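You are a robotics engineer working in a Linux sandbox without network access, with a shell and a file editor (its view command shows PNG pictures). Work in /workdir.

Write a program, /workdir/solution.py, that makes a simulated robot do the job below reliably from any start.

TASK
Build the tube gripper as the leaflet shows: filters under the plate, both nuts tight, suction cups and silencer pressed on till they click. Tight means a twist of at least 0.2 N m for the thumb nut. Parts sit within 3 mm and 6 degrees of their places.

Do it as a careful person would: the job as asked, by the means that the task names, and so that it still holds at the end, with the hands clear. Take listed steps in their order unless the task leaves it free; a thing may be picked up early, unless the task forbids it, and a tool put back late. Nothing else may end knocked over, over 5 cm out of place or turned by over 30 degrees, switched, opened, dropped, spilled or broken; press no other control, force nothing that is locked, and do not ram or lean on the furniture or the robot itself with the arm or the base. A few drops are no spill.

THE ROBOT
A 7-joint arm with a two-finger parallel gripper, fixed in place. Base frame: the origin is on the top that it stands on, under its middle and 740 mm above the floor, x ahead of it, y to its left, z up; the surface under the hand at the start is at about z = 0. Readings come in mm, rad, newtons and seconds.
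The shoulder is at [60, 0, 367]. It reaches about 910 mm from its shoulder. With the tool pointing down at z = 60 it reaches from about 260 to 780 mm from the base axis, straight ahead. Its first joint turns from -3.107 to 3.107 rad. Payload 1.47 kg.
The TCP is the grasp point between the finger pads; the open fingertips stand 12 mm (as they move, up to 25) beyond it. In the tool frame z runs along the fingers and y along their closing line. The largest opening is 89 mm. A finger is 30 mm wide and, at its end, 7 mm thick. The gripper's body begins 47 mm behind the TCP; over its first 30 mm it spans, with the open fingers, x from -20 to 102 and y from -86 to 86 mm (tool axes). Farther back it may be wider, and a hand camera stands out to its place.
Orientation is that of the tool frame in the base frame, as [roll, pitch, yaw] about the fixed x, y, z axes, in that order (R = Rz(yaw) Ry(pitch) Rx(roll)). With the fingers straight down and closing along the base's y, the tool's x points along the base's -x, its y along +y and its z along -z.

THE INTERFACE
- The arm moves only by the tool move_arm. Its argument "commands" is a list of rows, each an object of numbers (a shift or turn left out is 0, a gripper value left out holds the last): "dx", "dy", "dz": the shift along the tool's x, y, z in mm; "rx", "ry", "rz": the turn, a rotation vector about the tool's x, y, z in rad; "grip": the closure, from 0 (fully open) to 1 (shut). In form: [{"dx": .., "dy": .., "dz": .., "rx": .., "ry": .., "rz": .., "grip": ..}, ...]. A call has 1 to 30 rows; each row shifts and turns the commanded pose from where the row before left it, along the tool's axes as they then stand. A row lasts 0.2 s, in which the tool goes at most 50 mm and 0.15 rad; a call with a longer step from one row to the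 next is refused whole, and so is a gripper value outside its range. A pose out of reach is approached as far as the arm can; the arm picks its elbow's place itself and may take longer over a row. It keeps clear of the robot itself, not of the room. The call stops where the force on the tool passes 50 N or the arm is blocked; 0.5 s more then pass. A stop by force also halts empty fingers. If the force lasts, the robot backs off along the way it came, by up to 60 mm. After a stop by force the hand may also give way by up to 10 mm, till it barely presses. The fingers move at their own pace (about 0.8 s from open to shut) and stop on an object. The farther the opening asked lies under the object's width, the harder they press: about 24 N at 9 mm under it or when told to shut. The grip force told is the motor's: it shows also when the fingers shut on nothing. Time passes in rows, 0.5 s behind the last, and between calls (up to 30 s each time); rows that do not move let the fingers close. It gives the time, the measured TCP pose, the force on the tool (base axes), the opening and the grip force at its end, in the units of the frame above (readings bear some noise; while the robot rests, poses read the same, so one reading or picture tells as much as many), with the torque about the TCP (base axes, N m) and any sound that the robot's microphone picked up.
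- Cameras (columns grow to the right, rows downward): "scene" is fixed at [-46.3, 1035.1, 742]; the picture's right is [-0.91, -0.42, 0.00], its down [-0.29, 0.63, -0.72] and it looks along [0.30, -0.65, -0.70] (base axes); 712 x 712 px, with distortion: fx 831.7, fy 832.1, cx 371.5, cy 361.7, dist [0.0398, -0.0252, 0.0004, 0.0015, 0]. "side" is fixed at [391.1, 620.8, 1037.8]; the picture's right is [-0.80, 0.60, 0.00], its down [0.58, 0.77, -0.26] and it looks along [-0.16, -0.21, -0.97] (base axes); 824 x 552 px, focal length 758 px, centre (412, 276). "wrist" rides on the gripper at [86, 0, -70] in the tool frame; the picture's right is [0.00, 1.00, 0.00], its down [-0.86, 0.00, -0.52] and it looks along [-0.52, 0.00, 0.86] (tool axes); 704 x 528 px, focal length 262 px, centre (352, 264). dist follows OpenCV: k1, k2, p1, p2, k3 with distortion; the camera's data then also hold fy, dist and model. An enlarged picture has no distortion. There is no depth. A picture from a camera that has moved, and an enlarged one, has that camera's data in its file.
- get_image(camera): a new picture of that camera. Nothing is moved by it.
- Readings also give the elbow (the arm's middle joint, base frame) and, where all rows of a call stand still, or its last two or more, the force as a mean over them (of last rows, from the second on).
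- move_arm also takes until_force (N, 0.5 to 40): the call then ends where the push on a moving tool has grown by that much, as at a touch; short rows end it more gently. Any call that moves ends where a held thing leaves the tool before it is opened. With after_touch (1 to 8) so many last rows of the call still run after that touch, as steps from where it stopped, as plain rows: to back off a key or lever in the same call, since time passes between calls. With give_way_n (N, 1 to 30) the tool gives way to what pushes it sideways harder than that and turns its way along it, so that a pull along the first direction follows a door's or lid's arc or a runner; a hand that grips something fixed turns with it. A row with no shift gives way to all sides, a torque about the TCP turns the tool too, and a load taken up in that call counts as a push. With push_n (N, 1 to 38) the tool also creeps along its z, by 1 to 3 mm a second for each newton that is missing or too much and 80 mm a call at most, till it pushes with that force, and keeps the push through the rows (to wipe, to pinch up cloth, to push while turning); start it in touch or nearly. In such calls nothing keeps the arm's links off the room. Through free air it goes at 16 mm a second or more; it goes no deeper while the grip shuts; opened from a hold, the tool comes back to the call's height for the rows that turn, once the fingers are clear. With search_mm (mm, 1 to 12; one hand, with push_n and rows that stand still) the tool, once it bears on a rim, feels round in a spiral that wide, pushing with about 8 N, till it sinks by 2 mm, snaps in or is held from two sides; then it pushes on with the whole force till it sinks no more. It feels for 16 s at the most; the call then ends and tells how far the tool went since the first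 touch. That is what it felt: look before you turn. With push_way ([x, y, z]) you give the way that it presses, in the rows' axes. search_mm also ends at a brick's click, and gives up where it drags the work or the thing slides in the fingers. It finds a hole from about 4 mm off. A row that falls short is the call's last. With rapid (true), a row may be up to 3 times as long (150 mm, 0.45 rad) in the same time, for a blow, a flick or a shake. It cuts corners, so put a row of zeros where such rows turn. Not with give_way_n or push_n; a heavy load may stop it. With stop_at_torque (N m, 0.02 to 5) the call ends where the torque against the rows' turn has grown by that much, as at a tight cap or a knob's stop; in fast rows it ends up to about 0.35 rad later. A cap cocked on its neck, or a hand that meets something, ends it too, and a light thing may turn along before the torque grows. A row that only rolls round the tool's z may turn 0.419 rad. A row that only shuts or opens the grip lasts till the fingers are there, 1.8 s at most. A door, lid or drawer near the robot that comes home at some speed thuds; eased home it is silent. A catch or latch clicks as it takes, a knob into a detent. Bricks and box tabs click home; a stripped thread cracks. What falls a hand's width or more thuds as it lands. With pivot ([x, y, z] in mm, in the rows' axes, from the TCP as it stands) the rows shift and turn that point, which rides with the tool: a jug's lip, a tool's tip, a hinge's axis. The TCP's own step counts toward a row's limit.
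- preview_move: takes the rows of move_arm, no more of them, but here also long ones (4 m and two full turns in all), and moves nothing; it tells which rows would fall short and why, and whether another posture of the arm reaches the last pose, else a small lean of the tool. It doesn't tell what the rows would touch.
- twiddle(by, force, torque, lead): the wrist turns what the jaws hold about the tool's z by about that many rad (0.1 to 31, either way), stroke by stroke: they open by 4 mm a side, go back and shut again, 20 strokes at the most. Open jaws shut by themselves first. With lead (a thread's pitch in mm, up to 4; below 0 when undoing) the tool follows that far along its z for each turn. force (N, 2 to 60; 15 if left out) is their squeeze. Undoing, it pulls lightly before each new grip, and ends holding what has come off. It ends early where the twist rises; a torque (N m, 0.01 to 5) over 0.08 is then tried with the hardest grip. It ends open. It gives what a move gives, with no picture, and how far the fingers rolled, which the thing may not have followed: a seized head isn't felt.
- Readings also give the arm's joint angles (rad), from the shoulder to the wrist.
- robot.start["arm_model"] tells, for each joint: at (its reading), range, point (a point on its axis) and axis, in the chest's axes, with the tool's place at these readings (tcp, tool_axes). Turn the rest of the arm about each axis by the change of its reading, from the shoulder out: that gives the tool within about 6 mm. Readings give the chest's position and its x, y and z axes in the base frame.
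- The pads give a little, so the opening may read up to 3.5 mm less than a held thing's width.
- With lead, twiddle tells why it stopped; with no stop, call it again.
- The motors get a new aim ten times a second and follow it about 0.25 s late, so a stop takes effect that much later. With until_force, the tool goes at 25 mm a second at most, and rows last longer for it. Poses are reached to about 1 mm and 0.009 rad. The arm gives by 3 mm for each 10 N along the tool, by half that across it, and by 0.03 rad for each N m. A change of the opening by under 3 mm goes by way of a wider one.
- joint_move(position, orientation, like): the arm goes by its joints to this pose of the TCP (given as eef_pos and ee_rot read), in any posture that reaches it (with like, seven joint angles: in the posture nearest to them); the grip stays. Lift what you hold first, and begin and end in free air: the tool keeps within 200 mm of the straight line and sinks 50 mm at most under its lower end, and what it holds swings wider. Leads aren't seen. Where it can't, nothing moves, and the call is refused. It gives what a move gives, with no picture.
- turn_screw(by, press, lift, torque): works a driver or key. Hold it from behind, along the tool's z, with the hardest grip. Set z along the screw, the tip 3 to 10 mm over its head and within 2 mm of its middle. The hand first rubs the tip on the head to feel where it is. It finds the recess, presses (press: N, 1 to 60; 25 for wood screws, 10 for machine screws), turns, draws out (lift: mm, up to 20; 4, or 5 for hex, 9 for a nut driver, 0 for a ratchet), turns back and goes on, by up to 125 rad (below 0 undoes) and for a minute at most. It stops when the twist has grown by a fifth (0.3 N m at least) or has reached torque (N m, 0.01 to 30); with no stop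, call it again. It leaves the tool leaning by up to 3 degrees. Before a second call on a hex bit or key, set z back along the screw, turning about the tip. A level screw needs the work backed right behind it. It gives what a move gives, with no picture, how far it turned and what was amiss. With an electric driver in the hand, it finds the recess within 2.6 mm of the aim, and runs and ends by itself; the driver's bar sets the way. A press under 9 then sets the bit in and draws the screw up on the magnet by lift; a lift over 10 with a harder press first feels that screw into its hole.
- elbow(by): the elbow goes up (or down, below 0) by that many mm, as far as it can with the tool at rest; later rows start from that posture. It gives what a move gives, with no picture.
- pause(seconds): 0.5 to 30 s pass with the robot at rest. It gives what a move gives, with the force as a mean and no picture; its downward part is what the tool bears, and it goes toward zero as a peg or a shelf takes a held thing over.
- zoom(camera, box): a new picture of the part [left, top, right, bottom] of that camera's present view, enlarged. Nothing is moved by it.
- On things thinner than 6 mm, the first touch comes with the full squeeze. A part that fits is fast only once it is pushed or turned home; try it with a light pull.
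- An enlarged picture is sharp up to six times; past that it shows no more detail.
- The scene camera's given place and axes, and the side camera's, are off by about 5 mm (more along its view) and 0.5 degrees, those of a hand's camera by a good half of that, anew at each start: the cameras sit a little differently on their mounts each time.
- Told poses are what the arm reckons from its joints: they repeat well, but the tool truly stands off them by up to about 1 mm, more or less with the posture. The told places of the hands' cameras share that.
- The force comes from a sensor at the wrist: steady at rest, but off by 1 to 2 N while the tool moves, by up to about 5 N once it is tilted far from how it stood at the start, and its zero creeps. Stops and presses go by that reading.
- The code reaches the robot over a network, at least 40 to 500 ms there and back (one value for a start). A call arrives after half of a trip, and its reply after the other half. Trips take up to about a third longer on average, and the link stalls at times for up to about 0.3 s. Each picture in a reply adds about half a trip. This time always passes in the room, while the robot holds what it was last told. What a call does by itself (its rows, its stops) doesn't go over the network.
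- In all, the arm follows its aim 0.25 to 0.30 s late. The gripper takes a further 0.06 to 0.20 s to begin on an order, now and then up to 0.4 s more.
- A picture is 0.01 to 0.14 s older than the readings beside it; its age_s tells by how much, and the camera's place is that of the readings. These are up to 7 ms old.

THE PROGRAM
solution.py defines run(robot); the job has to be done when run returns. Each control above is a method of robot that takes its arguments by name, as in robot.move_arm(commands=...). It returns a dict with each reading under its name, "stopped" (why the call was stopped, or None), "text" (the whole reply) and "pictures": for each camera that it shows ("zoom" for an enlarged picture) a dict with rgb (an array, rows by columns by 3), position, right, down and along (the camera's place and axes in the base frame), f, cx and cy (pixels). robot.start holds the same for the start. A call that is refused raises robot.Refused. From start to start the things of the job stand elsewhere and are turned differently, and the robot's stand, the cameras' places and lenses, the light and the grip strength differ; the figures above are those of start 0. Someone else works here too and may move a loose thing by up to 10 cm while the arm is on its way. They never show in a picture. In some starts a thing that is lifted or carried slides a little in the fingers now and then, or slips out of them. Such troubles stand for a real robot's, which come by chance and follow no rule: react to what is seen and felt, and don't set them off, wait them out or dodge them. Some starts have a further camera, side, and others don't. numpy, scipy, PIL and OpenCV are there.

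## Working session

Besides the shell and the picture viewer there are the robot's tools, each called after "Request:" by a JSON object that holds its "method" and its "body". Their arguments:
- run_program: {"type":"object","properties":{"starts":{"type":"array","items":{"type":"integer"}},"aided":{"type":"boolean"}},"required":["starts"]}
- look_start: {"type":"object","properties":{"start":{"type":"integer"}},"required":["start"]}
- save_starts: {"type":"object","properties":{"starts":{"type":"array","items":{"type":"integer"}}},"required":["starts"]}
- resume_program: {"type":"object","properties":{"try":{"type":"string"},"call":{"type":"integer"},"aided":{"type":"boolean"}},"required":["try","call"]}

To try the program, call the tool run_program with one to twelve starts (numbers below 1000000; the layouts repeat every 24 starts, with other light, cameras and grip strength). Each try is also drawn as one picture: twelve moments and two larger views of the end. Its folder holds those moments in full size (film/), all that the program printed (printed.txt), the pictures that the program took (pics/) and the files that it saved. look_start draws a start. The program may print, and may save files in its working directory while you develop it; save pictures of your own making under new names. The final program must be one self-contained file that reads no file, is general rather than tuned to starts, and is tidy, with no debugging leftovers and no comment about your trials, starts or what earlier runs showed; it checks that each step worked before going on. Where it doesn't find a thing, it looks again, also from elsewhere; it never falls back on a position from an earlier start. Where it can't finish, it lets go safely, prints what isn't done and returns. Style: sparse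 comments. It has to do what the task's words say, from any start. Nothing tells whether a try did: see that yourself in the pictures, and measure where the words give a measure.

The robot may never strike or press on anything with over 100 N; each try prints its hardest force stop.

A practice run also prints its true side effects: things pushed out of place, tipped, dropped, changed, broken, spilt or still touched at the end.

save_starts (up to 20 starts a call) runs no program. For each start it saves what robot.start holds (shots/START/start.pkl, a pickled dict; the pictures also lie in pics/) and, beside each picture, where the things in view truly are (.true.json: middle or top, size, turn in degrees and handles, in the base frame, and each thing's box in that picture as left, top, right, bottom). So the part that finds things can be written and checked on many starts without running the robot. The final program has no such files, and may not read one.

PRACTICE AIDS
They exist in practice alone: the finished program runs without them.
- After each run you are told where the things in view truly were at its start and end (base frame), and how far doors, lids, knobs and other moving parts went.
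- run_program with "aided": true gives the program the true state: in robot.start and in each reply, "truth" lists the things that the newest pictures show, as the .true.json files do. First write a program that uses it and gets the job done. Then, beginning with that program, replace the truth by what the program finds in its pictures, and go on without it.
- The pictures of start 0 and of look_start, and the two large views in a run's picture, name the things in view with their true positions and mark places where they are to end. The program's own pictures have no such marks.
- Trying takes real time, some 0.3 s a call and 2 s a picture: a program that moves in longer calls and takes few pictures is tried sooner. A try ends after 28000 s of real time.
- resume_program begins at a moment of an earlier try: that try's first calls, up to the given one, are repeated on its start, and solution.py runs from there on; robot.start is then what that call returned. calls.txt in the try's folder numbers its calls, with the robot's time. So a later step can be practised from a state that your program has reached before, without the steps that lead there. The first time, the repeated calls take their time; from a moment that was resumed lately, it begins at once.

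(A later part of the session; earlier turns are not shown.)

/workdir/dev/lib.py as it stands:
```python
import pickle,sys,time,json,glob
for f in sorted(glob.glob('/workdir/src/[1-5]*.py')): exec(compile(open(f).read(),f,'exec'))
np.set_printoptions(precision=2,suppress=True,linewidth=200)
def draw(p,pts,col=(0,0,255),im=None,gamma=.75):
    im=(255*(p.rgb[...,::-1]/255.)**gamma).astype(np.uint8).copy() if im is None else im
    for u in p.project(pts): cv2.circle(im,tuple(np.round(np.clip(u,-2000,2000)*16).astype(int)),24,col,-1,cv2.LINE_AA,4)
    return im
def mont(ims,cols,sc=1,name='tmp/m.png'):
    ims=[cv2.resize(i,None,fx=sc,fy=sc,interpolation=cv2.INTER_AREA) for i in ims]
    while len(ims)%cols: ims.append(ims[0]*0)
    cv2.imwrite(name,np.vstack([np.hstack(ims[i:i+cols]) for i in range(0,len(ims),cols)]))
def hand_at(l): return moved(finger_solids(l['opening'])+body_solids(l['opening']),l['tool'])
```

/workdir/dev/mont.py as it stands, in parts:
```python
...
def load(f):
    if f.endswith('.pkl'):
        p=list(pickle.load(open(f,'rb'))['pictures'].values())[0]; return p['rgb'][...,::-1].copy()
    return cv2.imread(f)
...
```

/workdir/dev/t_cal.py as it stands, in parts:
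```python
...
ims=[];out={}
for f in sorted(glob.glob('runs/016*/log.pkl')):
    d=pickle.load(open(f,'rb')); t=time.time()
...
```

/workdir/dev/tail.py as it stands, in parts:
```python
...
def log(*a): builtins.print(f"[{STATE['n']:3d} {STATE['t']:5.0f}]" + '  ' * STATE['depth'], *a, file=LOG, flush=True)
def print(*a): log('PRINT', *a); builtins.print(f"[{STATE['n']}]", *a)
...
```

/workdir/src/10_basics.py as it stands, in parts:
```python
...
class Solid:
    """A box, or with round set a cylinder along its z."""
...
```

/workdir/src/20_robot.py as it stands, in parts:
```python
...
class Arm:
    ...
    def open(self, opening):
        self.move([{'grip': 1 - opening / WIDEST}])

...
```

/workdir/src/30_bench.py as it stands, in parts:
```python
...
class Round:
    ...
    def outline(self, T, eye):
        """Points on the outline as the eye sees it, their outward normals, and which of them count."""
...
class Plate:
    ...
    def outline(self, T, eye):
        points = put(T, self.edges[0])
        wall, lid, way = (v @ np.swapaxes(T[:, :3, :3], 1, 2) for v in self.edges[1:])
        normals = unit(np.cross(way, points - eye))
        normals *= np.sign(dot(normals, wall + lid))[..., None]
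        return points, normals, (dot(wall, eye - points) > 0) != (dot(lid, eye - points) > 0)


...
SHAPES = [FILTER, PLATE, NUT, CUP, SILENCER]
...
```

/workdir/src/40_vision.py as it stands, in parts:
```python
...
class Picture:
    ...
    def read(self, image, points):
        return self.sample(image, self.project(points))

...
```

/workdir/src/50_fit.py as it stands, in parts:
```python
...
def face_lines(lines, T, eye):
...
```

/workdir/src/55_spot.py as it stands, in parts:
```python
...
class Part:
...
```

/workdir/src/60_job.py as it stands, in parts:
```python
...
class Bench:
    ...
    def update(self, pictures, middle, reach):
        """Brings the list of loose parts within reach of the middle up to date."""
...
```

```bash
cd /workdir && cut -c1-260 runs/019_start38/log.txt | grep -v '\] *loose' | grep -v '= update' | head -230
```

```text
[  0     0] > get_bearings ()
[ 14    28]   = calibrate ((pic8, pic10, pic12, pic14), [ 451. -208.    0.]/0.0) -> ([ 449.5 -204.9    0. ]/0.0, [ 0.7 -0.8 -1.8 -0.   0.   0. ], 0.84) 
[ 26    50] > fill (<seat filter (-50, 0, 51)>)
[ 26    50]   > inspect (<filter [ 445.6 -118.1   11.9]/5.2 q0.92>)
[ 30    62]     = fit (filter, (pic28, pic30), ([ 445.6 -118.1   11.9]/0.0, [ 445.6 -118.1   11.9]/180.0, [ 445.6 -118.1   11.9]/90.0, [ 445.6 -118.1   11.9]/90.0, [ 445.6 -118.1   11.9]/90.0, [ 445.6 -118.1   11.9]/90.0), (5, 5, 4, 0.35, 0.35, 0.35), list65) 
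[ 30    62]     = shows (pic28, filter, [ 445.8 -117.9   11. ]/179.9, list65) -> 1.00 
[ 30    62]     = shows (pic30, filter, [ 445.8 -117.9   11. ]/179.9, list65) -> 1.00 
[ 30    62]   < inspect  -> True 
[ 30    62]   = grasp (<filter [ 445.8 -117.9   11. ]/179.9 q1.00>, array(24, 4, 4)) -> ([ 445.8 -117.9   34.6]/179.9, 30, 0.94) 
[ 30    62]   > pick (<filter [ 445.8 -117.9   11. ]/179.9 q1.00>, [ 445.8 -117.9   34.6]/179.9, 30)
[ 31    65]     move_arm {} p [399.5, -155.3, 107.3] F [0.0, 0.3, 0.0] w 30.1    
[ 33    66]     = shows (pic33, filter, [ 445.8 -117.9   11. ]/179.9, list65, 2.20) -> 1.00 
[ 34    69]     move_arm {'until_force': 4} p [446.5, -117.8, 34.3] F [-0.1, 0.1, 0.1] w 30.1    
[ 35    70]     move_arm {} p [446.3, -117.8, 34.3] F [-0.2, 0.2, 0.1] w 15.5    
[ 36    73]     move_arm {'until_force': 12} p [446.0, -117.5, 79.2] F [-0.2, 0.1, -0.3] w 15.5    
[ 36    73]   > insert (<seat filter (-50, 0, 51)>)
[ 39    76]     = fit_held (filter, pic39, [ 0.3  0.  23.3]/180.0, list65) -> [ 0.2  0.1 23.1]/179.6 
[ 43    81]     move_arm {'until_force': 4} p [399.8, -205.2, 79.6] F [-0.2, 0.1, 0.5] w 15.5  stopped in row 9: the force on the tool changed by as much as was asked; the commanded pose now lies on the row's line, as far along as the tool got  
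[ 44    82]     move_arm {} p [399.7, -205.2, 79.5] F [-0.1, 0.2, -0.1] w 29.4    
[ 46    84]   = shows (pic46, filter, [ 399.5 -205.    51. ]/0.0, list65, 1.80) -> 1.00 
[ 46    84] > fill (<seat filter (0, 0, 51)>)
[ 46    84]   > inspect (<filter [477.8 -69.2  11.9]/4.2 q0.87>)
[ 47    85]     move_arm {} p [399.4, -205.3, 124.2] F [-0.1, 0.1, -0.1] w 88.7    
[ 51    91]     = fit (filter, (pic49, pic51), ([477.8 -69.2  11.9]/0.0, [477.8 -69.2  11.9]/180.0, [477.8 -69.2  11.9]/90.0, [477.8 -69.2  11.9]/90.0, [477.8 -69.2  11.9]/90.0, [477.8 -69.2  11.9]/90.0), (5, 5, 4, 0.35, 0.35, 0.35), list65) -> ([477.7 -69.5  
[ 51    91]     = shows (pic49, filter, [477.7 -69.5  11.5]/0.6, list65) -> 1.00 
[ 51    91]     = shows (pic51, filter, [477.7 -69.5  11.5]/0.6, list65) -> 1.00 
[ 51    91]   < inspect  -> True 
[ 51    91]   = grasp (<filter [477.7 -69.5  11.5]/0.0 q1.00>, array(24, 4, 4)) -> ([477.7 -69.5  35.1]/180.0, 30, 0.80) 
[ 51    91]   > pick (<filter [477.7 -69.5  11.5]/0.0 q1.00>, [477.7 -69.5  35.1]/180.0, 30)
[ 52    94]     move_arm {} p [453.3, -15.6, 107.0] F [-0.2, 0.0, 0.0] w 30.4    
[ 54    95]     = shows (pic54, filter, [477.7 -69.5  11.5]/0.0, list65, 2.20) -> 1.00 
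[ 55    98]     move_arm {'until_force': 4} p [477.4, -69.5, 35.5] F [-0.3, 0.2, 0.0] w 30.4    
[ 56    99]     move_arm {} p [477.4, -69.5, 35.4] F [-0.2, 0.1, 0.0] w 16.1    
[ 57   102]     move_arm {'until_force': 12} p [477.4, -69.2, 79.9] F [-0.1, 0.2, -0.1] w 16.1    
[ 57   102]   > insert (<seat filter (0, 0, 51)>)
[ 60   104]     = fit_held (filter, pic60, [-0.1  0.  23.9]/180.0, list65) -> [-0.  -0.7 23.9]/179.7 
[ 62   108]     move_arm {'until_force': 4} p [449.4, -204.9, 79.3] F [-0.6, 0.3, 0.4] w 16.1  stopped in row 9: the force on the tool changed by as much as was asked; the commanded pose now lies on the row's line, as far along as the tool got  
[ 63   109]     move_arm {} p [449.4, -204.9, 79.2] F [-0.2, 0.2, -0.1] w 29.4    
[ 65   110]   = shows (pic65, filter, [ 449.5 -204.9   51. ]/0.0, list65, 1.80) -> 1.00 
[ 65   110] > fill (<seat filter (50, 0, 51)>)
[ 65   110]   > inspect (<filter [745.4  12.3  12.6]/168.4 q0.72>)
[ 66   112]     move_arm {} p [449.5, -204.6, 123.7] F [0.1, 0.3, -0.2] w 88.7    
[ 70   120]     = fit (filter, (pic68, pic70), ([745.4  12.3  12.6]/0.0, [745.4  12.3  12.6]/180.0, [745.4  12.3  12.6]/90.0, [745.4  12.3  12.6]/90.0, [745.4  12.3  12.6]/90.0, [745.4  12.3  12.6]/90.0), (5, 5, 4, 0.35, 0.35, 0.35), list65) -> ([745.1  12.   
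[ 70   120]     = shows (pic68, filter, [745.1  12.   11.2]/0.7, list65) -> 1.00 
[ 70   120]     = shows (pic70, filter, [745.1  12.   11.2]/0.7, list65) -> 1.00 
[ 70   120]   < inspect  -> True 
[ 70   120]   = grasp (<filter [745.1  12.   11.2]/0.0 q1.00>, array(24, 4, 4)) -> ([745.1  12.   34.8]/180.0, 30, 0.79) 
[ 70   120]   > pick (<filter [745.1  12.   11.2]/0.0 q1.00>, [745.1  12.   34.8]/180.0, 30)
[ 71   122]     move_arm {} p [712.7, -37.5, 108.2] F [0.0, 0.3, -0.2] w 30.4    
[ 73   126]     = shows (pic73, filter, [745.1  12.   11.2]/0.0, list65, 2.20) -> 1.00 
[ 74   129]     move_arm {'until_force': 4} p [745.4, 11.9, 34.8] F [0.0, 0.2, -0.1] w 30.4    
[ 75   130]     move_arm {} p [745.0, 12.0, 34.7] F [-0.2, 0.2, -0.1] w 16.1    
[ 76   133]     move_arm {'until_force': 12} p [744.6, 12.0, 79.8] F [0.0, 0.3, -0.5] w 16.1    
[ 76   133]   > insert (<seat filter (50, 0, 51)>)
[ 79   136]     = fit_held (filter, pic79, [ 0.1  0.  23.5]/180.0, list65) -> [-0.  -0.6 23.3]/179.8 
[ 83   142]     move_arm {'until_force': 4} p [499.6, -204.7, 79.2] F [-0.4, 0.5, 0.3] w 16.1  stopped in row 10: the force on the tool changed by as much as was asked; the commanded pose now lies on the row's line, as far along as the tool got  
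[ 84   144]     move_arm {} p [499.6, -204.7, 79.1] F [-0.1, 0.2, -0.3] w 29.4    
[ 86   145]   = shows (pic86, filter, [ 499.5 -204.8   51. ]/0.0, list65, 1.80) -> 1.00 
[ 86   145] > fill (<seat cup plate (0, 0, 61)>)
[ 86   145]   > inspect (<cup plate [ 768.9 -278.8   25.5]/1.8 q0.95>)
[ 87   147]     move_arm {} p [499.5, -204.2, 124.4] F [-0.2, 0.1, 0.1] w 88.7    
[ 91   153]     = fit (cup plate, (pic89, pic91), ([ 768.9 -278.8   25.5]/1.8), (7, 7, 7, 0.12, 0.12, 0.06), list53) -> ([ 768.5 -278.8   25.2]/0.3, 0.90) 
[ 91   153]     = shows (pic89, cup plate, [ 768.5 -278.8   25.2]/0.3, list53) -> 1.00 
[ 91   153]     = shows (pic91, cup plate, [ 768.5 -278.8   25.2]/0.3, list53) -> 0.99 
[ 91   153]   < inspect  -> True 
[ 91   153]   = grasp (<cup plate [ 768.5 -278.8   25.2]/0.3 q1.00>, array(2, 4, 4)) -> ([ 742.4 -269.7   45.5]/169.9, 70, 2.58) 
[ 91   153]   > pick (<cup plate [ 768.5 -278.8   25.2]/0.3 q1.00>, [ 742.4 -269.7   45.5]/169.9, 70)
[ 92   155]     move_arm {} p [717.6, -256.1, 214.3] F [-0.1, 0.4, -0.1] w 69.8    
[ 94   158]     = shows (pic94, cup plate, [ 768.5 -278.8   25.2]/0.3, list53, 2.20) -> 1.00 
[ 95   161]     move_arm {'until_force': 4} p [742.3, -269.1, 45.7] F [0.0, 0.3, -0.1] w 69.8    
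[ 96   163]     move_arm {} p [742.7, -269.5, 45.3] F [-0.7, 0.7, -0.1] w 56.1    
[ 97   166]     move_arm {'until_force': 12} p [734.9, -266.7, 89.2] F [0.0, 0.4, -3.2] w 56.1    
[ 97   166]   > insert (<seat cup plate (0, 0, 61)>)
[100   169]     = fit_held (cup plate, pic100, [23.4  0.  24.7]/169.8, list53) -> [23.5 -0.2 25. ]/169.8 
[104   177]     move_arm {'until_force': 10} p [422.3, -205.3, 81.7] F [-0.4, 0.4, -2.3] w 56.1  stopped in row 20: the force on the tool changed by as much as was asked; the commanded pose now lies on the row's line, as far along as the tool got  
[105   179]     move_arm {} p [422.5, -205.4, 81.8] F [0.1, 0.4, -0.1] w 69.8    
[107   180]   = shows (pic107, cup plate, [ 449.5 -204.9   61. ]/0.0, list53, 1.80) -> 0.92 
[107   180] > fill (<seat thumb nut (-100, 0, 75.5)>)
[107   180]   > inspect (<thumb nut [384.9 -63.4   6.1]/3.7 q0.65>)
[108   181]     move_arm {} p [422.3, -205.2, 126.4] F [-0.2, 0.4, -0.1] w 88.7    
[112   185]     = fit (thumb nut, (pic110, pic112), ([384.9 -63.4   6.1]/0.0, [384.9 -63.4   6.1]/180.0, [384.9 -63.4   6.1]/90.0, [384.9 -63.4   6.1]/90.0, [384.9 -63.4   6.1]/90.0, [384.9 -63.4   6.1]/90.0), (5, 5, 4, 0.35, 0.35, 0.35), list64) -> ([385.1 -6
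[112   185]     = fit (silencer, (pic110, pic112), ([384.9 -63.4   6.1]/0.0, [384.9 -63.4   6.1]/180.0, [384.9 -63.4   6.1]/90.0, [384.9 -63.4   6.1]/90.0, [384.9 -63.4   6.1]/90.0, [384.9 -63.4   6.1]/90.0), (5, 5, 4, 0.35, 0.35, 0.35), list64) -> ([384.3 -63
[112   185]     = shows (pic110, thumb nut, [385.1 -63.    7.6]/0.1, list64) -> 0.97 
[112   185]     = shows (pic112, thumb nut, [385.1 -63.    7.6]/0.1, list64) -> 0.98 
[112   185]   < inspect  -> True 
[112   185]   = grasp (<thumb nut [385.1 -63.    7.6]/0.0 q1.00>, array(24, 4, 4)) -> ([385.1 -63.   28.4]/180.0, 41.60, 0.72) 
[112   185]   > pick (<thumb nut [385.1 -63.    7.6]/0.0 q1.00>, [385.1 -63.   28.4]/180.0, 41.60)
[113   188]     move_arm {} p [389.4, -122.3, 101.3] F [-0.1, 0.5, -0.2] w 41.5    
[115   192]     = shows (pic115, thumb nut, [385.1 -63.    7.6]/0.0, list64, 2.20) -> 0.90 
[116   194]     move_arm {'until_force': 4} p [385.3, -63.1, 28.6] F [0.1, 0.3, -0.2] w 41.5    
[117   196]     move_arm {} p [385.4, -63.0, 28.7] F [-0.1, 0.2, -0.1] w 27.3    
[118   198]     move_arm {'until_force': 12} p [385.1, -63.1, 73.1] F [0.0, 0.2, -0.2] w 27.3    
[118   198]   > insert (<seat thumb nut (-100, 0, 75.5)>)
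[121   201]     = fit_held (thumb nut, pic121, [-0.2 -0.  21.1]/179.7, list64) -> [-0.5 -0.9 20.9]/179.4 
[125   206]     move_arm {'until_force': 4} p [349.8, -205.2, 104.0] F [0.0, 0.2, 0.2] w 27.3  stopped in row 8: the force on the tool changed by as much as was asked; the commanded pose now lies on the row's line, as far along as the tool got  
[126   208]     move_arm {} p [349.8, -205.1, 103.9] F [-0.1, 0.4, -0.1] w 41.2    
[127   209]   > tighten (<seat thumb nut (-100, 0, 75.5)>)
[133   268]     twiddle {'by': 15.707963267948966, 'lead': 1.25, 'torque': 0.35} p [350.0, -205.0, 103.2] F [-0.2, 0.6, 0.0] w 41.2    15.708
[136   330]     twiddle {'by': 15.707963267948966, 'lead': 1.25, 'torque': 0.35} p [349.8, -205.2, 99.9] F [-0.3, 0.6, -0.2] w 41.2    15.708
[140   411]     twiddle {'by': 15.707963267948966, 'lead': 1.25, 'torque': 0.35} p [350.6, -205.2, 98.4] F [-0.5, 0.6, -0.4] w 41.2    9.407
[144   440]     twiddle {'by': 15.707963267948966, 'lead': 1.25, 'torque': 0.35} p [350.1, -205.1, 98.5] F [-0.5, 0.6, -0.3] w 41.5  the twist at the wrist rose to the torque asked for  3.7
[146   441]   = shows (pic146, thumb nut, [ 349.5 -205.1   75.5]/0.0, list64, 1.80) -> 0.98 
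[146   441] > fill (<seat thumb nut (100, 0, 75.5)>)
[146   441]   > inspect (<thumb nut [ 385.9 -375.1    6.8]/5.7 q0.60>)
[147   443]     move_arm {} p [350.2, -204.8, 143.4] F [-0.2, 0.6, -0.1] w 88.7    
[152   450]     = fit (thumb nut, (pic149, pic152), ([ 385.9 -375.1    6.8]/0.0, [ 385.9 -375.1    6.8]/180.0, [ 385.9 -375.1    6.8]/90.0, [ 385.9 -375.1    6.8]/90.0, [ 385.9 -375.1    6.8]/90.0, [ 385.9 -375.1    6.8]/90.0), (5, 5, 4, 0.35, 0.35, 0.35), lis
[152   450]     = fit (silencer, (pic149, pic152), ([ 385.9 -375.1    6.8]/0.0, [ 385.9 -375.1    6.8]/180.0, [ 385.9 -375.1    6.8]/90.0, [ 385.9 -375.1    6.8]/90.0, [ 385.9 -375.1    6.8]/90.0, [ 385.9 -375.1    6.8]/90.0), (5, 5, 4, 0.35, 0.35, 0.35), list
[152   450]     = shows (pic149, thumb nut, [ 386.4 -375.3    7.9]/1.0, list64) -> 0.95 
[152   450]     = shows (pic152, thumb nut, [ 386.4 -375.3    7.9]/1.0, list64) -> 0.92 
[152   450]   < inspect  -> True 
[152   450]   = grasp (<thumb nut [ 386.4 -375.3    7.9]/0.0 q1.00>, array(24, 4, 4)) -> ([ 386.4 -375.3   28.7]/180.0, 41.60, 0.24) 
[152   450]   > pick (<thumb nut [ 386.4 -375.3    7.9]/0.0 q1.00>, [ 386.4 -375.3   28.7]/180.0, 41.60)
[155   458]     = shows (pic155, thumb nut, [ 386.4 -375.3    7.9]/0.0, list64, 2.20) -> 0.94 
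[156   461]     move_arm {'until_force': 4} p [386.6, -375.1, 28.3] F [-0.4, 0.8, 0.0] w 41.5    
[157   462]     move_arm {} p [386.2, -374.9, 29.0] F [-0.4, 0.5, -0.2] w 27.6    
[158   464]     move_arm {'until_force': 12} p [386.0, -375.4, 74.1] F [-0.5, 0.8, -0.4] w 27.6    
[158   464]   > insert (<seat thumb nut (100, 0, 75.5)>)
[161   468]     = fit_held (thumb nut, pic161, [-0.2  0.  21.1]/180.0, list64) -> [-0.3 -0.8 21.4]/179.8 
[164   473]     move_arm {'until_force': 4} p [549.9, -204.8, 104.8] F [-0.6, 0.5, 0.0] w 27.6  stopped in row 8: the force on the tool changed by as much as was asked; the commanded pose now lies on the row's line, as far along as the tool got  
[165   474]     move_arm {} p [549.3, -203.9, 104.7] F [-0.6, 0.6, -0.1] w 41.5    
[166   476]   > tighten (<seat thumb nut (100, 0, 75.5)>)
[169   532]     twiddle {'by': 15.707963267948966, 'lead': 1.25, 'torque': 0.35} p [550.4, -204.9, 101.0] F [-0.5, 0.7, -0.2] w 41.5    15.708
[173   595]     twiddle {'by': 15.707963267948966, 'lead': 1.25, 'torque': 0.35} p [550.4, -205.2, 99.1] F [-0.5, 0.4, 0.0] w 41.2    15.708
[175   631]     twiddle {'by': 15.707963267948966, 'lead': 1.25, 'torque': 0.35} p [550.0, -204.9, 97.7] F [-0.5, 0.4, -0.1] w 41.5  the twist at the wrist rose to the torque asked for  5.934
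[177   632]   = shows (pic177, thumb nut, [ 549.5 -204.7   75.5]/0.0, list64, 1.80) -> 0.99 
[177   632] > fill (<seat suction cup (-50, -17, 86)>)
[177   632]   > inspect (<suction cup [ 302.9 -357.2   13.3]/2.4 q0.99>)
[178   634]     move_arm {} p [549.5, -205.3, 142.8] F [-0.4, 0.5, -0.3] w 88.7    
[182   640]     = fit (suction cup, (pic180, pic182), ([ 302.9 -357.2   13.3]/0.0, [ 302.9 -357.2   13.3]/180.0, [ 302.9 -357.2   13.3]/90.0, [ 302.9 -357.2   13.3]/90.0, [ 302.9 -357.2   13.3]/90.0, [ 302.9 -357.2   13.3]/90.0), (5, 5, 4, 0.35, 0.35, 0.35), l
[182   640]     = shows (pic180, suction cup, [ 302.2 -357.2   13. ]/0.2, list64) -> 1.00 
[182   640]     = shows (pic182, suction cup, [ 302.2 -357.2   13. ]/0.2, list64) -> 1.00 
[182   640]   < inspect  -> True 
[182   640]   = grasp (<suction cup [ 302.2 -357.2   13. ]/0.0 q1.00>, array(24, 4, 4)) -> ([ 302.2 -357.2   34. ]/180.0, 36, 0.16) 
[182   640]   > pick (<suction cup [ 302.2 -357.2   13. ]/0.0 q1.00>, [ 302.2 -357.2   34. ]/180.0, 36)
[183   643]     move_arm {} p [361.9, -363.2, 108.9] F [-0.9, 0.6, -0.1] w 35.6    
[185   646]     = shows (pic185, suction cup, [ 302.2 -357.2   13. ]/0.0, list64, 2.20) -> 1.00 
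[186   649]     move_arm {'until_force': 4} p [301.9, -357.4, 34.3] F [-0.6, 0.4, 0.0] w 35.6    
[187   651]     move_arm {} p [301.9, -357.4, 34.2] F [-0.7, 0.3, 0.1] w 22.0    
[188   653]     move_arm {'until_force': 12} p [301.8, -357.9, 78.7] F [-0.9, 0.5, -0.4] w 22.0    
[188   653]   > insert (<seat suction cup (-50, -17, 86)>)
[191   657]     = fit_held (suction cup, pic191, [-0.3 -0.  21.2]/179.9, list64) -> [-0.8  0.4 20.7]/179.8 
[195   664]     move_arm {'until_force': 10} p [400.4, -223.6, 106.7] F [1.2, -0.6, -0.2] w 22.0 snap stopped in row 9: the force on the tool changed by as much as was asked; the commanded pose now lies on the row's line, as far along as the tool got  
[196   665]     move_arm {} p [399.2, -223.6, 106.6] F [-0.8, 0.6, -0.1] w 35.6    
[198   666]   = shows (pic198, suction cup, [ 399.5 -222.    86. ]/0.0, list64, 1.80) -> 1.00 
[198   666] > fill (<seat suction cup (0, -17, 86)>)
[198   666]   > inspect (<suction cup [292.5 -59.   12.5]/3.2 q0.99>)
[199   668]     move_arm {} p [398.6, -223.0, 151.3] F [-0.8, 0.4, 0.0] w 88.3    
[200   670]     POSTURE off [-19.   0.  20.  -0.  -0.  -0.   0.]
[203   674]     = fit (suction cup, (pic201, pic203), ([292.5 -59.   12.5]/0.0, [292.5 -59.   12.5]/180.0, [292.5 -59.   12.5]/90.0, [292.5 -59.   12.5]/90.0, [292.5 -59.   12.5]/90.0, [292.5 -59.   12.5]/90.0), (5, 5, 4, 0.35, 0.35, 0.35), list64) -> ([293.4 
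[203   674]     = shows (pic201, suction cup, [293.4 -59.1  13.2]/0.3, list64) -> 1.00 
[203   674]     = shows (pic203, suction cup, [293.4 -59.1  13.2]/0.3, list64) -> 1.00 
[203   674]   < inspect  -> True 
[203   674]   = grasp (<suction cup [293.4 -59.1  13.2]/0.0 q1.00>, array(24, 4, 4)) -> ([296.4 -59.1  33.9]/170.0, 36, 0.71) 
[203   674]   > pick (<suction cup [293.4 -59.1  13.2]/0.0 q1.00>, [296.4 -59.1  33.9]/170.0, 36)
[204   676]     move_arm {} p [277.3, -105.3, 113.6] F [-0.6, 0.3, -0.2] w 36.0    
[209   682]     = shows (pic209, suction cup, [293.4 -59.1  13.2]/0.0, list64, 2.20) -> 1.00 
[210   685]     move_arm {'until_force': 4} p [296.2, -59.8, 33.7] F [-0.7, 0.4, 0.0] w 36.0    
[211   686]     move_arm {} p [296.2, -59.8, 33.7] F [-0.8, 0.3, -0.1] w 22.0    
[212   689]     move_arm {'until_force': 12} p [304.6, -58.7, 78.0] F [-0.6, 0.4, -0.2] w 22.0    
[212   689]   > insert (<seat suction cup (0, -17, 86)>)
[215   692]     = fit_held (suction cup, pic215, [ 0.8 -0.  20.7]/170.0, list64) -> [ 0.5 -0.2 19.3]/170.2 
[219   698]     move_arm {'until_force': 10} p [451.8, -219.6, 105.3] F [-1.5, 1.9, 8.2] w 21.7 snap   
[220   700]     move_arm {} p [452.0, -219.7, 105.2] F [-0.7, 0.5, 0.1] w 36.3    
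[222   701]   = shows (pic222, suction cup, [ 449.5 -221.9   86. ]/0.0, list64, 1.80) -> 1.00 
[222   701] > fill (<seat suction cup (50, -17, 86)>)
[222   701]   > inspect (<suction cup [ 517.3 -302.8   13.8]/12.5 q0.94>)
[223   703]     move_arm {} p [449.8, -220.0, 145.6] F [-0.5, 0.3, 0.0] w 88.7    
[227   707]     = fit (suction cup, (pic225, pic227), ([ 517.3 -302.8   13.8]/0.0, [ 517.3 -302.8   13.8]/180.0, [ 517.3 -302.8   13.8]/90.0, [ 517.3 -302.8   13.8]/90.0, [ 517.3 -302.8   13.8]/90.0, [ 517.3 -302.8   13.8]/90.0), (5, 5, 4, 0.35, 0.35, 0.35), l
[227   707]     = shows (pic225, suction cup, [ 516.9 -302.9   13.3]/0.7, list64) -> 1.00 
[227   707]     = shows (pic227, suction cup, [ 516.9 -302.9   13.3]/0.7, list64) -> 1.00 
[227   707]   < inspect  -> True 
[227   707]   = grasp (<suction cup [ 516.9 -302.9   13.3]/0.0 q1.00>, array(24, 4, 4)) -> ([ 516.9 -302.9   34.4]/180.0, 36, 0.30) 
[227   707]   > pick (<suction cup [ 516.9 -302.9   13.3]/0.0 q1.00>, [ 516.9 -302.9   34.4]/180.0, 36)
[228   710]     move_arm {} p [524.3, -361.2, 108.8] F [-0.5, 0.6, 0.2] w 36.0    
[233   714]     = shows (pic233, suction cup, [ 516.9 -302.9   13.3]/0.0, list64, 2.20) -> 1.00 
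[234   717]     move_arm {'until_force': 4} p [516.9, -303.6, 34.2] F [-0.8, 0.5, 0.0] w 36.0    
[235   718]     move_arm {} p [516.9, -303.6, 34.2] F [-0.4, 0.6, -0.1] w 22.0    
[236   721]     move_arm {'until_force': 12} p [517.3, -302.5, 79.7] F [-0.6, 0.5, -0.1] w 21.7    
[236   721]   > insert (<seat suction cup (50, -17, 86)>)
[239   723]     = fit_held (suction cup, pic239, [-0.6  0.  20.9]/179.9, list64) -> [-0.4  0.1 21. ]/179.8 
[243   730]     move_arm {'until_force': 10} p [500.1, -222.6, 107.1] F [-0.3, 0.7, 0.6] w 21.7 snap stopped in row 9: the force on the tool changed by as much as was asked; the commanded pose now lies on the row's line, as far along as the tool got  
[244   731]     move_arm {} p [498.8, -222.9, 107.2] F [-0.7, 0.6, -0.1] w 35.6    
[246   732]   = shows (pic246, suction cup, [ 499.5 -221.8   86. ]/0.0, list64, 1.80) -> 1.00 
[246   732] > fill (<seat suction cup (-50, 17, 86)>)
[246   732]   > inspect (<suction cup [  44.9 -175.5   14.4]/8.5 q0.93>)
[247   734]     move_arm {} p [499.0, -223.6, 151.8] F [-0.6, 0.6, 0.0] w 88.7    
[251   739]     = fit (suction cup, (pic249, pic251), ([  44.9 -175.5   14.4]/0.0, [  44.9 -175.5   14.4]/180.0, [  44.9 -175.5   14.4]/90.0, [  44.9 -175.5   14.4]/90.0, [  44.9 -175.5   14.4]/90.0, [  44.9 -175.5   14.4]/90.0), (5, 5, 4, 0.35, 0.35, 0.35), l
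[251   739]     = shows (pic249, suction cup, [  45.7 -175.4   13.2]/1.5, list64) -> 1.00 
[251   739]     = shows (pic251, suction cup, [  45.7 -175.4   13.2]/1.5, list64) -> 1.00 
[251   739]   < inspect  -> True 
[251   739]   = grasp (<suction cup [  45.7 -175.4   13.2]/0.0 q1.00>, array(24, 4, 4)) -> ([  45.7 -181.2   33.2]/160.0, 36, 1.33) 
[251   739]   > pick (<suction cup [  45.7 -175.4   13.2]/0.0 q1.00>, [  45.7 -181.2   33.2]/160.0, 36)
[252   742]     move_arm {} p [98.0, -223.6, 101.2] F [-0.6, 0.7, -0.1] w 36.0    
[257   747]     = shows (pic257, suction cup, [  45.7 -175.4   13.2]/0.0, list64, 2.20) -> 1.00 
[258   750]     move_arm {'until_force': 4} p [45.0, -181.2, 32.3] F [-0.5, 0.7, 0.3] w 36.0    
[259   751]     move_arm {} p [45.0, -181.2, 32.3] F [-0.5, 0.7, 0.1] w 22.0    
[260   754]     move_arm {'until_force': 12} p [45.9, -196.4, 75.6] F [-0.6, 0.9, 0.2] w 22.0    
[260   754]   > insert (<seat suction cup (-50, 17, 86)>)
[263   757]     = fit_held (suction cup, pic263, [ 1.1 -0.  20. ]/159.9, list64) -> [ 0.6 -0.1 19.7]/159.9 
[266   762]     move_arm {'until_force': 10} p [400.5, -194.3, 104.2] F [-0.4, 0.6, 0.4] w 22.0 snap stopped in row 9: the force on the tool changed by as much as was asked; the commanded pose now lies on the row's line, as far along as the tool got  
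[267   763]     move_arm {} p [400.5, -194.3, 104.2] F [-0.7, 0.5, 0.1] w 36.3    
[269   765]   = shows (pic269, suction cup, [ 399.5 -188.    86. ]/0.0, list64, 1.80) -> 0.97 
[269   765] > fill (<seat suction cup (0, 17, 86)>)
[269   765]   > inspect (<suction cup [ 215.  -223.4   18.6]/4.3 q0.91>)
[270   766]     move_arm {} p [399.8, -193.8, 148.7] F [-0.9, 0.6, 0.1] w 88.3    
[274   770]     = fit (suction cup, (pic272, pic274), ([ 215.  -223.4   18.6]/0.0, [ 215.  -223.4   18.6]/180.0, [ 215.  -223.4   18.6]/90.0, [ 215.  -223.4   18.6]/90.0, [ 215.  -223.4   18.6]/90.0, [ 215.  -223.4   18.6]/90.0), (5, 5, 4, 0.35, 0.35, 0.35), l
[274   770]     = shows (pic272, suction cup, [ 215.1 -223.    18.8]/0.4, list64) -> 1.00 
[274   770]     = shows (pic274, suction cup, [ 215.1 -223.    18.8]/0.4, list64) -> 1.00 
[274   770]   < inspect  -> True 
[274   770]   = grasp (<suction cup [ 215.1 -223.    18.8]/0.0 q1.00>, array(24, 4, 4)) -> ([ 217.9 -223.8   39.6]/170.0, 36, 0.78) 
[274   770]   > pick (<suction cup [ 215.1 -223.    18.8]/0.0 q1.00>, [ 217.9 -223.8   39.6]/170.0, 36)
[275   773]     move_arm {} p [271.2, -204.3, 114.4] F [-0.8, 0.4, -0.2] w 35.6    
[280   778]     = shows (pic280, suction cup, [ 215.1 -223.    18.8]/0.0, list64, 2.20) -> 1.00 
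[281   781]     move_arm {'until_force': 4} p [217.5, -224.3, 39.6] F [-0.9, 0.7, 0.0] w 35.6    
[282   782]     move_arm {} p [217.7, -223.9, 39.6] F [-0.9, 0.5, -0.2] w 22.0    
[283   785]     move_arm {'until_force': 12} p [225.3, -225.4, 84.2] F [-0.8, 0.4, -0.3] w 22.0    
[283   785]   > insert (<seat suction cup (0, 17, 86)>)
[287   789]     = fit_held (suction cup, pic287, [ 1. -0. 21.]/169.8, list64) -> [ 1.2  0.4 20.4]/169.3 
[291   795]     move_arm {'until_force': 10} p [450.4, -190.5, 106.2] F [-0.7, 1.7, 7.7] w 22.0 snap   
[292   797]     move_arm {} p [450.4, -190.5, 106.1] F [-0.6, 0.8, 0.2] w 35.6    
[294   798]   = shows (pic294, suction cup, [ 449.5 -187.9   86. ]/0.0, list64, 1.80) -> 1.00 
[294   798] > fill (<seat suction cup (50, 17, 86)>)
[294   798]   > inspect (<suction cup [ 357.2 -126.8   13.7]/7.7 q0.86>)
[295   800]     move_arm {} p [448.6, -190.0, 147.5] F [-1.0, 0.5, 0.1] w 88.7    
[301   808]     = fit (suction cup, (pic298, pic301), ([ 357.2 -126.8   13.7]/0.0, [ 357.2 -126.8   13.7]/180.0, [ 357.2 -126.8   13.7]/90.0, [ 357.2 -126.8   13.7]/90.0, [ 357.2 -126.8   13.7]/90.0, [ 357.2 -126.8   13.7]/90.0), (5, 5, 4, 0.35, 0.35, 0.35), l
[301   808]     = shows (pic298, suction cup, [ 356.8 -126.9   13.2]/0.6, list64) -> 1.00 
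[301   808]     = shows (pic301, suction cup, [ 356.8 -126.9   13.2]/0.6, list64) -> 1.00 
[301   808]   < inspect  -> True 
[301   808]   = grasp (<suction cup [ 356.8 -126.9   13.2]/0.0 q1.00>, array(24, 4, 4)) -> ([ 354.8 -124.8   34. ]/170.0, 36, 1.27) 
[301   808]   > pick (<suction cup [ 356.8 -126.9   13.2]/0.0 q1.00>, [ 354.8 -124.8   34. ]/170.0, 36)
```

```bash
cd /workdir && cut -c1-260 runs/019_start24/log.txt | grep -v '= update'| sed -n '/cup plate (0/,$p' | head -30;  cut -c1-660 runs/019_start28/log.txt | grep -v '= update'| sed -n '/cup plate (0/,$p' | head -20
```

```text
[ 88   141] > fill (<seat cup plate (0, 0, 61)>)
[ 88   141]   > inspect (<cup plate [184.  589.2   7.6]/1.1 q0.89>)
[ 89   143]     move_arm {} p [304.6, 449.8, 124.4] F [0.1, -0.2, -0.6] w 88.8    
[ 92   149]     POSTURE off [ -3.   0.   6.  -0.  16.  -1. -14.]
[ 93   149]     = fit (cup plate, (pic91, pic93), ([184.  589.2   7.6]/1.1), (7, 7, 7, 0.12, 0.12, 0.06), list53) -> ([184.6 590.2   7. ]/0.3, 0.87) 
[ 93   149]     = shows (pic91, cup plate, [184.6 590.2   7. ]/0.3, list53) -> 1.00 
[ 93   149]     = shows (pic93, cup plate, [184.6 590.2   7. ]/0.3, list53) -> 0.84 
[ 93   149]     loose <cup plate [184.6 590.2   7. ]/0.3 q1.00> <suction cup [443. 252.  13.]/2.6 q1.00> <suction cup [405.3 333.4  13.8]/5.3 q0.98> <suction cup [204.4 243.9  13.8]/2.6 q0.98> <suction cup [341.6 186.7  18.7]/7.4 q0.96> <suction cup [375.4 503
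[ 93   149]   < inspect  -> True 
[ 93   149]   = grasp (<cup plate [184.6 590.2   7. ]/0.3 q1.00>, array(2, 4, 4)) -> ([184.5 590.2  23.7]/179.7, 70, 0.69) 
[ 93   149]   > pick (<cup plate [184.6 590.2   7. ]/0.3 q1.00>, [184.5 590.2  23.7]/179.7, 70)
[ 94   151]     move_arm {} p [160.3, 489.9, 176.5] F [0.1, 0.0, -0.7] w 69.5    
[ 96   155]     = shows (pic96, cup plate, [184.6 590.2   7. ]/0.3, list53, 2.20) -> 1.00 
[ 97   158]     move_arm {'until_force': 4} p [184.7, 590.6, 23.5] F [0.0, -0.1, -0.4] w 69.5    
[ 98   159]     move_arm {} p [184.5, 590.5, 23.3] F [0.3, 0.7, -0.3] w 56.1    
[ 99   162]     move_arm {'until_force': 12} p [184.3, 590.0, 68.4] F [0.4, -0.3, -3.1] w 56.1    
[ 99   162]   > insert (<seat cup plate (0, 0, 61)>)
[103   167]     = fit_held (cup plate, pic103, [-0.3 -0.  16.3]/179.9, list53) -> [-0.6 -0.7 16.1]/179.8 
[103   167]   ! insert  Trouble('the cup plate cannot be put down as it is held')
[103   167]   PRINT Trying again: the cup plate cannot be put down as it is held.
[103   167]   > recover ()
[104   170]     move_arm {'until_force': 20} p [305.9, 399.5, 162.3] F [0.0, -0.3, -3.5] w 56.1    
[104   170]     > put_down (array(48, 4, 4))
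[104   170]     ! put_down  Trouble('the cup plate cannot be put down as it is held')
[104   170]   ! recover  Trouble('the cup plate cannot be put down as it is held')
[104   170] ! fill  Trouble('the cup plate cannot be put down as it is held')
[104   170] Traceback (most recent call last):
  File "solution.py", line 1374, in fill
    self.insert(seat)
    ~~~~~~~~~~~^^^^^^
[ 92   153] > fill (<seat cup plate (0, 0, 61)>)
[ 92   153]   > inspect (<cup plate [ 84.5 372.   25.4]/17.4 q0.90>)
[ 93   155]     move_arm {} p [349.9, 253.2, 123.8] F [-0.1, -0.4, 0.2] w 88.8    
[ 96   160]     POSTURE off [-16.   0.  16.   0.  -3.  -0.   2.]
[ 97   160]     = fit (cup plate, (pic95, pic97), ([ 84.5 372.   25.4]/17.4), (7, 7, 7, 0.12, 0.12, 0.06), list53) -> ([ 84.3 372.2  25.1]/19.6, 0.94) 
[ 97   160]     = shows (pic95, cup plate, [ 84.3 372.2  25.1]/19.6, list53) -> 1.00 
[ 97   160]     = shows (pic97, cup plate, [ 84.3 372.2  25.1]/19.6, list53) -> 1.00 
[ 97   160]     loose <cup plate [ 84.3 372.2  25.1]/19.6 q1.00> <suction cup [587.  169.1  14.1]/11.6 q0.97> <suction cup [541.8 119.8  13.4]/4.3 q0.97> <suction cup [710.  437.   15.7]/12.6 q0.91> <suction cup [370.5 152.7  14.9]/7.1 q0.90> <suction cup [472.9 170.2  16.8]/15.5 q0.87> <suction cup [411.  299.7  21.2]/17.0 q0.78> <thumb nut [520.9 300.2   7.7]/9.2 q0.66> <thumb nut [624.  372.3   8.2]/9.8 q0.59> <silencer [426.6 353.2  26.5]/171.1 q0.44>
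[ 97   160]   < inspect  -> True 
[ 97   160]   = grasp (<cup plate [ 84.3 372.2  25.1]/19.6 q1.00>, array(2, 4, 4)) -> (None, None, inf) cpu 2.3
[ 97   160]   = grasp (<cup plate [ 84.3 372.2  25.1]/19.6 q1.00>, array(48, 4, 4)) -> (None, None, inf) cpu 2.5
[ 97   160]   PRINT Trying again: the cup plate cannot be gripped where it is.
[ 97   160]   > recover ()
[ 98   166]     move_arm {} p [-8.7, 404.5, 165.9] F [0.0, -0.2, 0.2] w 88.8    
[ 99   169]     move_arm {'until_force': 15} p [-8.6, 404.6, 211.6] F [-0.2, -0.4, 0.3] w 88.8    
[ 99   169]   > inspect (<cup plate [ 84.3 372.2  25.1]/19.6 q1.00>)
[103   175]     = fit (cup plate, (pic101, pic103), ([ 84.3 372.2  25.1]/19.6), (7, 7, 7, 0.12, 0.12, 0.06), list53) -> ([ 84.4 373.1  25.6]/19.8, 0.96) 
[103   175]     = shows (pic101, cup plate, [ 84.4 373.1  25.6]/19.8, list53) -> 1.00 
[103   175]     = shows (pic103, cup plate, [ 84.4 373.1  25.6]/19.8, list53) -> 1.00 
[103   175]     loose <cup plate [ 84.4 373.1  25.6]/19.8 q1.00> <suction cup [587.  169.1  14.1]/11.6 q0.97> <suction cup [541.8 119.8  13.4]/4.3 q0.97> <suction cup [710.  437.   15.7]/12.6 q0.91> <suction cup [370.5 152.7  14.9]/7.1 q0.90> <suction cup [472.9 170.2  16.8]/15.5 q0.87> <suction cup [411.  299.7  21.2]/17.0 q0.78> <thumb nut [520.9 300.2   7.7]/9.2 q0.66> <thumb nut [624.  372.3   8.2]/9.8 q0.59> <silencer [426.6 353.2  26.5]/171.1 q0.44>
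```

```bash
cd /workdir && cut -c1-220 runs/019_start38/log.txt | tail -60 | grep -v loose | head -32; cat >> dev/lib.py <<'E'
for f in sorted(glob.glob('/workdir/src/6*.py')): exec(compile(open(f).read(),f,'exec'))
def heavy(v,run):
    if isinstance(v,tuple) and v[0]=='pic':
        p=Picture.__new__(Picture); p.__dict__.update(v[1]); p.hand=heavy(v[2],run)
        p.rgb=cv2.imread((glob.glob(f'{run}/pics/{p.n:03d}_zoom.png')+glob.glob(f'{run}/pics/{p.n:03d}_wrist.png'))[0])[...,::-1].copy(); return p
    if isinstance(v,tuple) and v[0]=='solid': return Solid(*v[1:])
    if isinstance(v,tuple) and v[0]=='shape': return {s.name:s for s in SHAPES}[v[1]]
    if isinstance(v,tuple) and v[0]=='part': return Part({s.name:s for s in SHAPES}[v[1]],v[2],v[3])
    if isinstance(v,list): return [heavy(x,run) for x in v]
    return v
def recs(run,name=None,n=None):
    d=pickle.load(open(run+'/log.pkl','rb'))
    for k,nm,a,r in d['rec']:
        if (name is None or nm==name) and (n is None or k==n): yield (k,nm,a,r) if nm=='truth' else (k,nm,heavy(a,run),heavy(r,run))
def overlay(p,sh,T,label='',im=None,col=(0,0,255)):
    pts,n,cnt=(v[0] for v in sh.outline(T[None],p.eye)); im=draw(p,pts[cnt],col,im); im=draw(p,face_lines(sh.lines,T,p.eye)[0],(0,255,255),im)
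    if label: im=cv2.resize(im,(704,528)); cv2.putText(im,label,(10,40),0,1.2,(0,255,255),2)
    return im
E
cat > tmp/x.py <<'E'
exec(open('dev/lib.py').read())
ims=[]
for k,nm,a,r in recs('runs/019_start28','fit',97):
    for p in a[1]: ims.append(overlay(p,a[0],r[0],str(k)))
    T=r[0]; print(T)
    S=pickle.load(open('runs/019_start28/log.pkl','rb'))['station']; print(np.linalg.inv(S)@T)
for k,nm,a,r in recs('runs/019_start24','fit_held',103):
    ims.append(overlay(a[1],a[0],r,str(k))); print(r)
for k,nm,a,r in recs('runs/019_start38','fit_held'):
    if k in (60,100,121,191,215,263): ims.append(overlay(a[1],a[0],r,str(k)))
mont(ims,3,.85)
E
python tmp/x.py
```

```text
  File "solution.py", line 1452, in call
    try: r = getattr(self.r, name)(**k)
             ~~~~~~~~~~~~~~~~~~~~~^^^^^
           ~~~~~~~~~~~~^^
Refused: it found no way there; nothing moved

During handling of the above exception, another exception occurred:

Traceback (most recent call last):
  File "solution.py", line 1470, in run
    try: _run(Spy(robot))
         ~~~~^^^^^^^^^^^^
  File "solution.py", line 1397, in run
    Job(robot).build()
    ~~~~~~~~~~~~~~~~^^
  File "solution.py", line 1392, in build
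    self.fill(seat)
    ~~~~~~~~~^^^^^^
  File "solution.py", line 1431, in g
    try: r = f(*a, **k)
             ~^^^^^^^^^
  File "solution.py", line 1386, in fill
    self.recover()
    ~~~~~~~~~~~~^^
  File "solution.py", line 1431, in g
    try: r = f(*a, **k)
             ~^^^^^^^^^
  File "solution.py", line 1361, in recoverTraceback (most recent call last):
  File "/workdir/tmp/x.py", line 3, in <module>
    for k,nm,a,r in recs('runs/019_start28','fit',97):
                    ~~~~^^^^^^^^^^^^^^^^^^^^^^^^^^^^^
  File "<string>", line 26, in recs
  File "<string>", line 21, in heavy
  File "<string>", line 21, in heavy
  File "<string>", line 17, in heavy
IndexError: list index out of range
```

View /workdir/tmp/m.png

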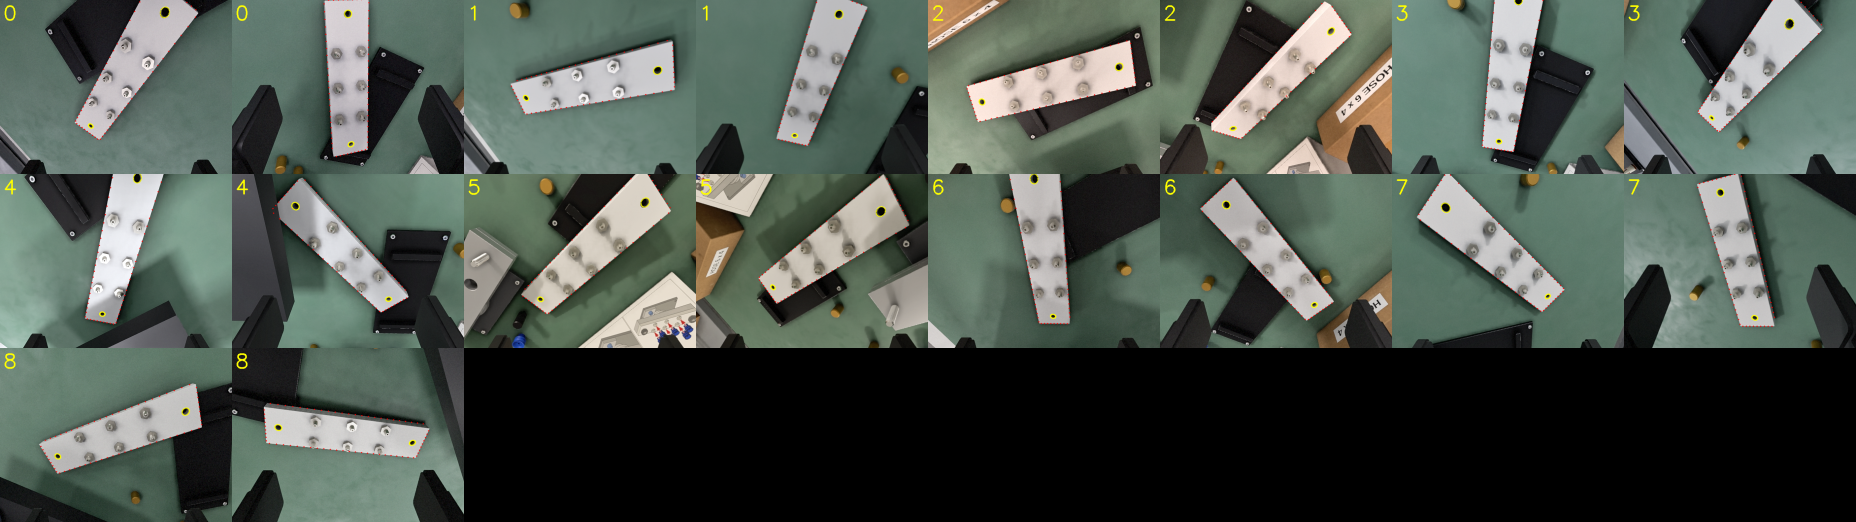

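```bash
cd /workdir && ls runs/019_start28/pics | grep png | tr '\n' ' '; ls runs/019_start38/pics | grep png | tr '\n' ' '; cut -c1-200 runs/019_start38/log.txt | grep -A22 '^\[301' | tail -22
```

```text
000_scene.png 000_side.png 000_wrist.png 002_wrist.png 005_wrist.png 007_wrist.png 010_zoom.png 012_zoom.png 015_zoom.png 017_zoom.png 020_wrist.png 022_wrist.png 025_wrist.png 027_wrist.png 030_wrist.png 032_wrist.png 035_zoom.png 037_zoom.png 041_zoom.png 049_zoom.png 057_zoom.png 061_zoom.png 063_zoom.png 068_zoom.png 076_zoom.png 084_zoom.png 088_zoom.png 090_zoom.png 097_zoom.png 104_zoom.png 113_zoom.png 116_zoom.png 118_zoom.png 123_zoom.png 125_zoom.png 131_zoom.png 133_zoom.png 138_zoom.png 141_zoom.png 146_zoom.png 148_zoom.png 153_zoom.png 155_zoom.png 160_zoom.png 162_zoom.png 167_zoom.png 169_zoom.png 000_scene.png 000_side.png 000_wrist.png 002_wrist.png 005_wrist.png 007_wrist.png 010_zoom.png 012_zoom.png 015_zoom.png 017_zoom.png 020_wrist.png 022_wrist.png 025_wrist.png 027_wrist.png 030_wrist.png 032_wrist.png 035_zoom.png 037_zoom.png 041_zoom.png 049_zoom.png 057_zoom.png 061_zoom.png 063_zoom.png 067_zoom.png 074_zoom.png 080_zoom.png 084_zoom.png 087_zoom.png 091_zoom.png 098_zoom.png 106_zoom.png 109_zoom.png 112_zoom.png 115_zoom.png 122_zoom.png 130_zoom.png 134_zoom.png 136_zoom.png 140_zoom.png 146_zoom.png 177_zoom.png 180_zoom.png 183_zoom.png 186_zoom.png 193_zoom.png 212_zoom.png 215_zoom.png 217_zoom.png 220_zoom.png 226_zoom.png 234_zoom.png 237_zoom.png 239_zoom.png 245_zoom.png 251_zoom.png 259_zoom.png 262_zoom.png 264_zoom.png 270_zoom.png 276_zoom.png 283_zoom.png 286_zoom.png 289_zoom.png 295_zoom.png 301_zoom.png 307_zoom.png 310_zoom.png 312_zoom.png 319_zoom.png 326_zoom.png 333_zoom.png 337_zoom.png 340_zoom.png 347_zoom.png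 [302   812]     move_arm {} p [354.5, -149.8, 134.5] F [-1.0, 0.6, 0.0] w 35.6    
[308   817]     = shows (pic308, suction cup, [ 356.8 -126.9   13.2]/0.0, list64, 2.20) -> 1.00 
[309   820]     move_arm {'until_force': 4} p [355.8, -124.3, 34.1] F [-0.8, 0.7, 0.0] w 35.6    
[310   821]     move_arm {} p [355.8, -124.3, 34.1] F [-0.8, 0.6, 0.1] w 21.7    
[311   824]     move_arm {'until_force': 12} p [349.0, -119.5, 78.5] F [-0.7, 0.6, 0.0] w 21.7    
[311   824]   > insert (<seat suction cup (50, 17, 86)>)
[312   825]     REFUSED joint_move it found no way there; nothing moved
[312   825]   ! insert  Refused('it found no way there; nothing moved')
[312   825]   PRINT Trying again: it found no way there; nothing moved.
[312   825]   > recover ()
[313   827]     move_arm {'until_force': 20} p [349.9, -119.7, 198.2] F [-0.9, 0.7, -0.1] w 21.7    
[313   827]     > put_down (array(48, 4, 4))
[313   827]       REFUSED joint_move it found no way there; nothing moved
[313   827]     ! put_down  Refused('it found no way there; nothing moved')
[313   827]   ! recover  Refused('it found no way there; nothing moved')
[313   827] ! fill  Refused('it found no way there; nothing moved')
[313   827] Traceback (most recent call last):
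  File "solution.py", line 1374, in fill
    self.insert(seat)
    ~~~~~~~~~~~^^^^^^
  File "solution.py", line 1431, in g
    try: r = f(*a, **k)
```

```bash
cd /workdir && sed -n '298,330p' runs/019_start38/calls.txt | tr '\n' ';'; python - <<'E'
s=open('dev/lib.py').read()
s=s.replace("p.rgb=cv2.imread((glob.glob(f'{run}/pics/{p.n:03d}_zoom.png')+glob.glob(f'{run}/pics/{p.n:03d}_wrist.png'))[0])[...,::-1].copy(); return p",
"order=[int(l.split()[0]) for l in open(run+'/calls.txt') if l.split()[-1] in ('zoom','get_image')]; files=sorted((f for f in glob.glob(run+'/pics/*.png') if '/000_' not in f),key=lambda f:int(f.split('/')[-1].split('_')[0]))\n        p.rgb=cv2.imread(files[order.index(p.n)])[...,::-1].copy(); return p")
open('dev/lib.py','w').write(s)
E
python tmp/x.py
```

```text
298 803.7 s zoom;299 804.8 s move_arm;300 807.9 s joint_move;301 808.0 s zoom;302 811.5 s move_arm;303 813.0 s joint_move;304 814.2 s move_arm;305 815.3 s move_arm;306 816.3 s move_arm;307 817.4 s move_arm;308 817.5 s zoom;309 820.0 s move_arm;310 821.3 s move_arm;311 823.7 s move_arm;312 825.0 s move_arm;313 827.4 s move_arm;[[  0.97   0.23   0.    84.26]
 [ -0.22   0.92   0.34 372.2 ]
 [  0.08  -0.33   0.94  25.09]
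 [  0.     0.     0.     1.  ]]
[[  -0.97   -0.23   -0.    316.61]
 [   0.21   -0.92   -0.34 -115.78]
 [   0.08   -0.33    0.94   25.09]
 [   0.      0.      0.      1.  ]]
[[ 1.   -0.   -0.   -0.57]
 [-0.   -1.    0.   -0.72]
 [-0.   -0.   -1.   16.07]
 [ 0.    0.    0.    1.  ]]
```

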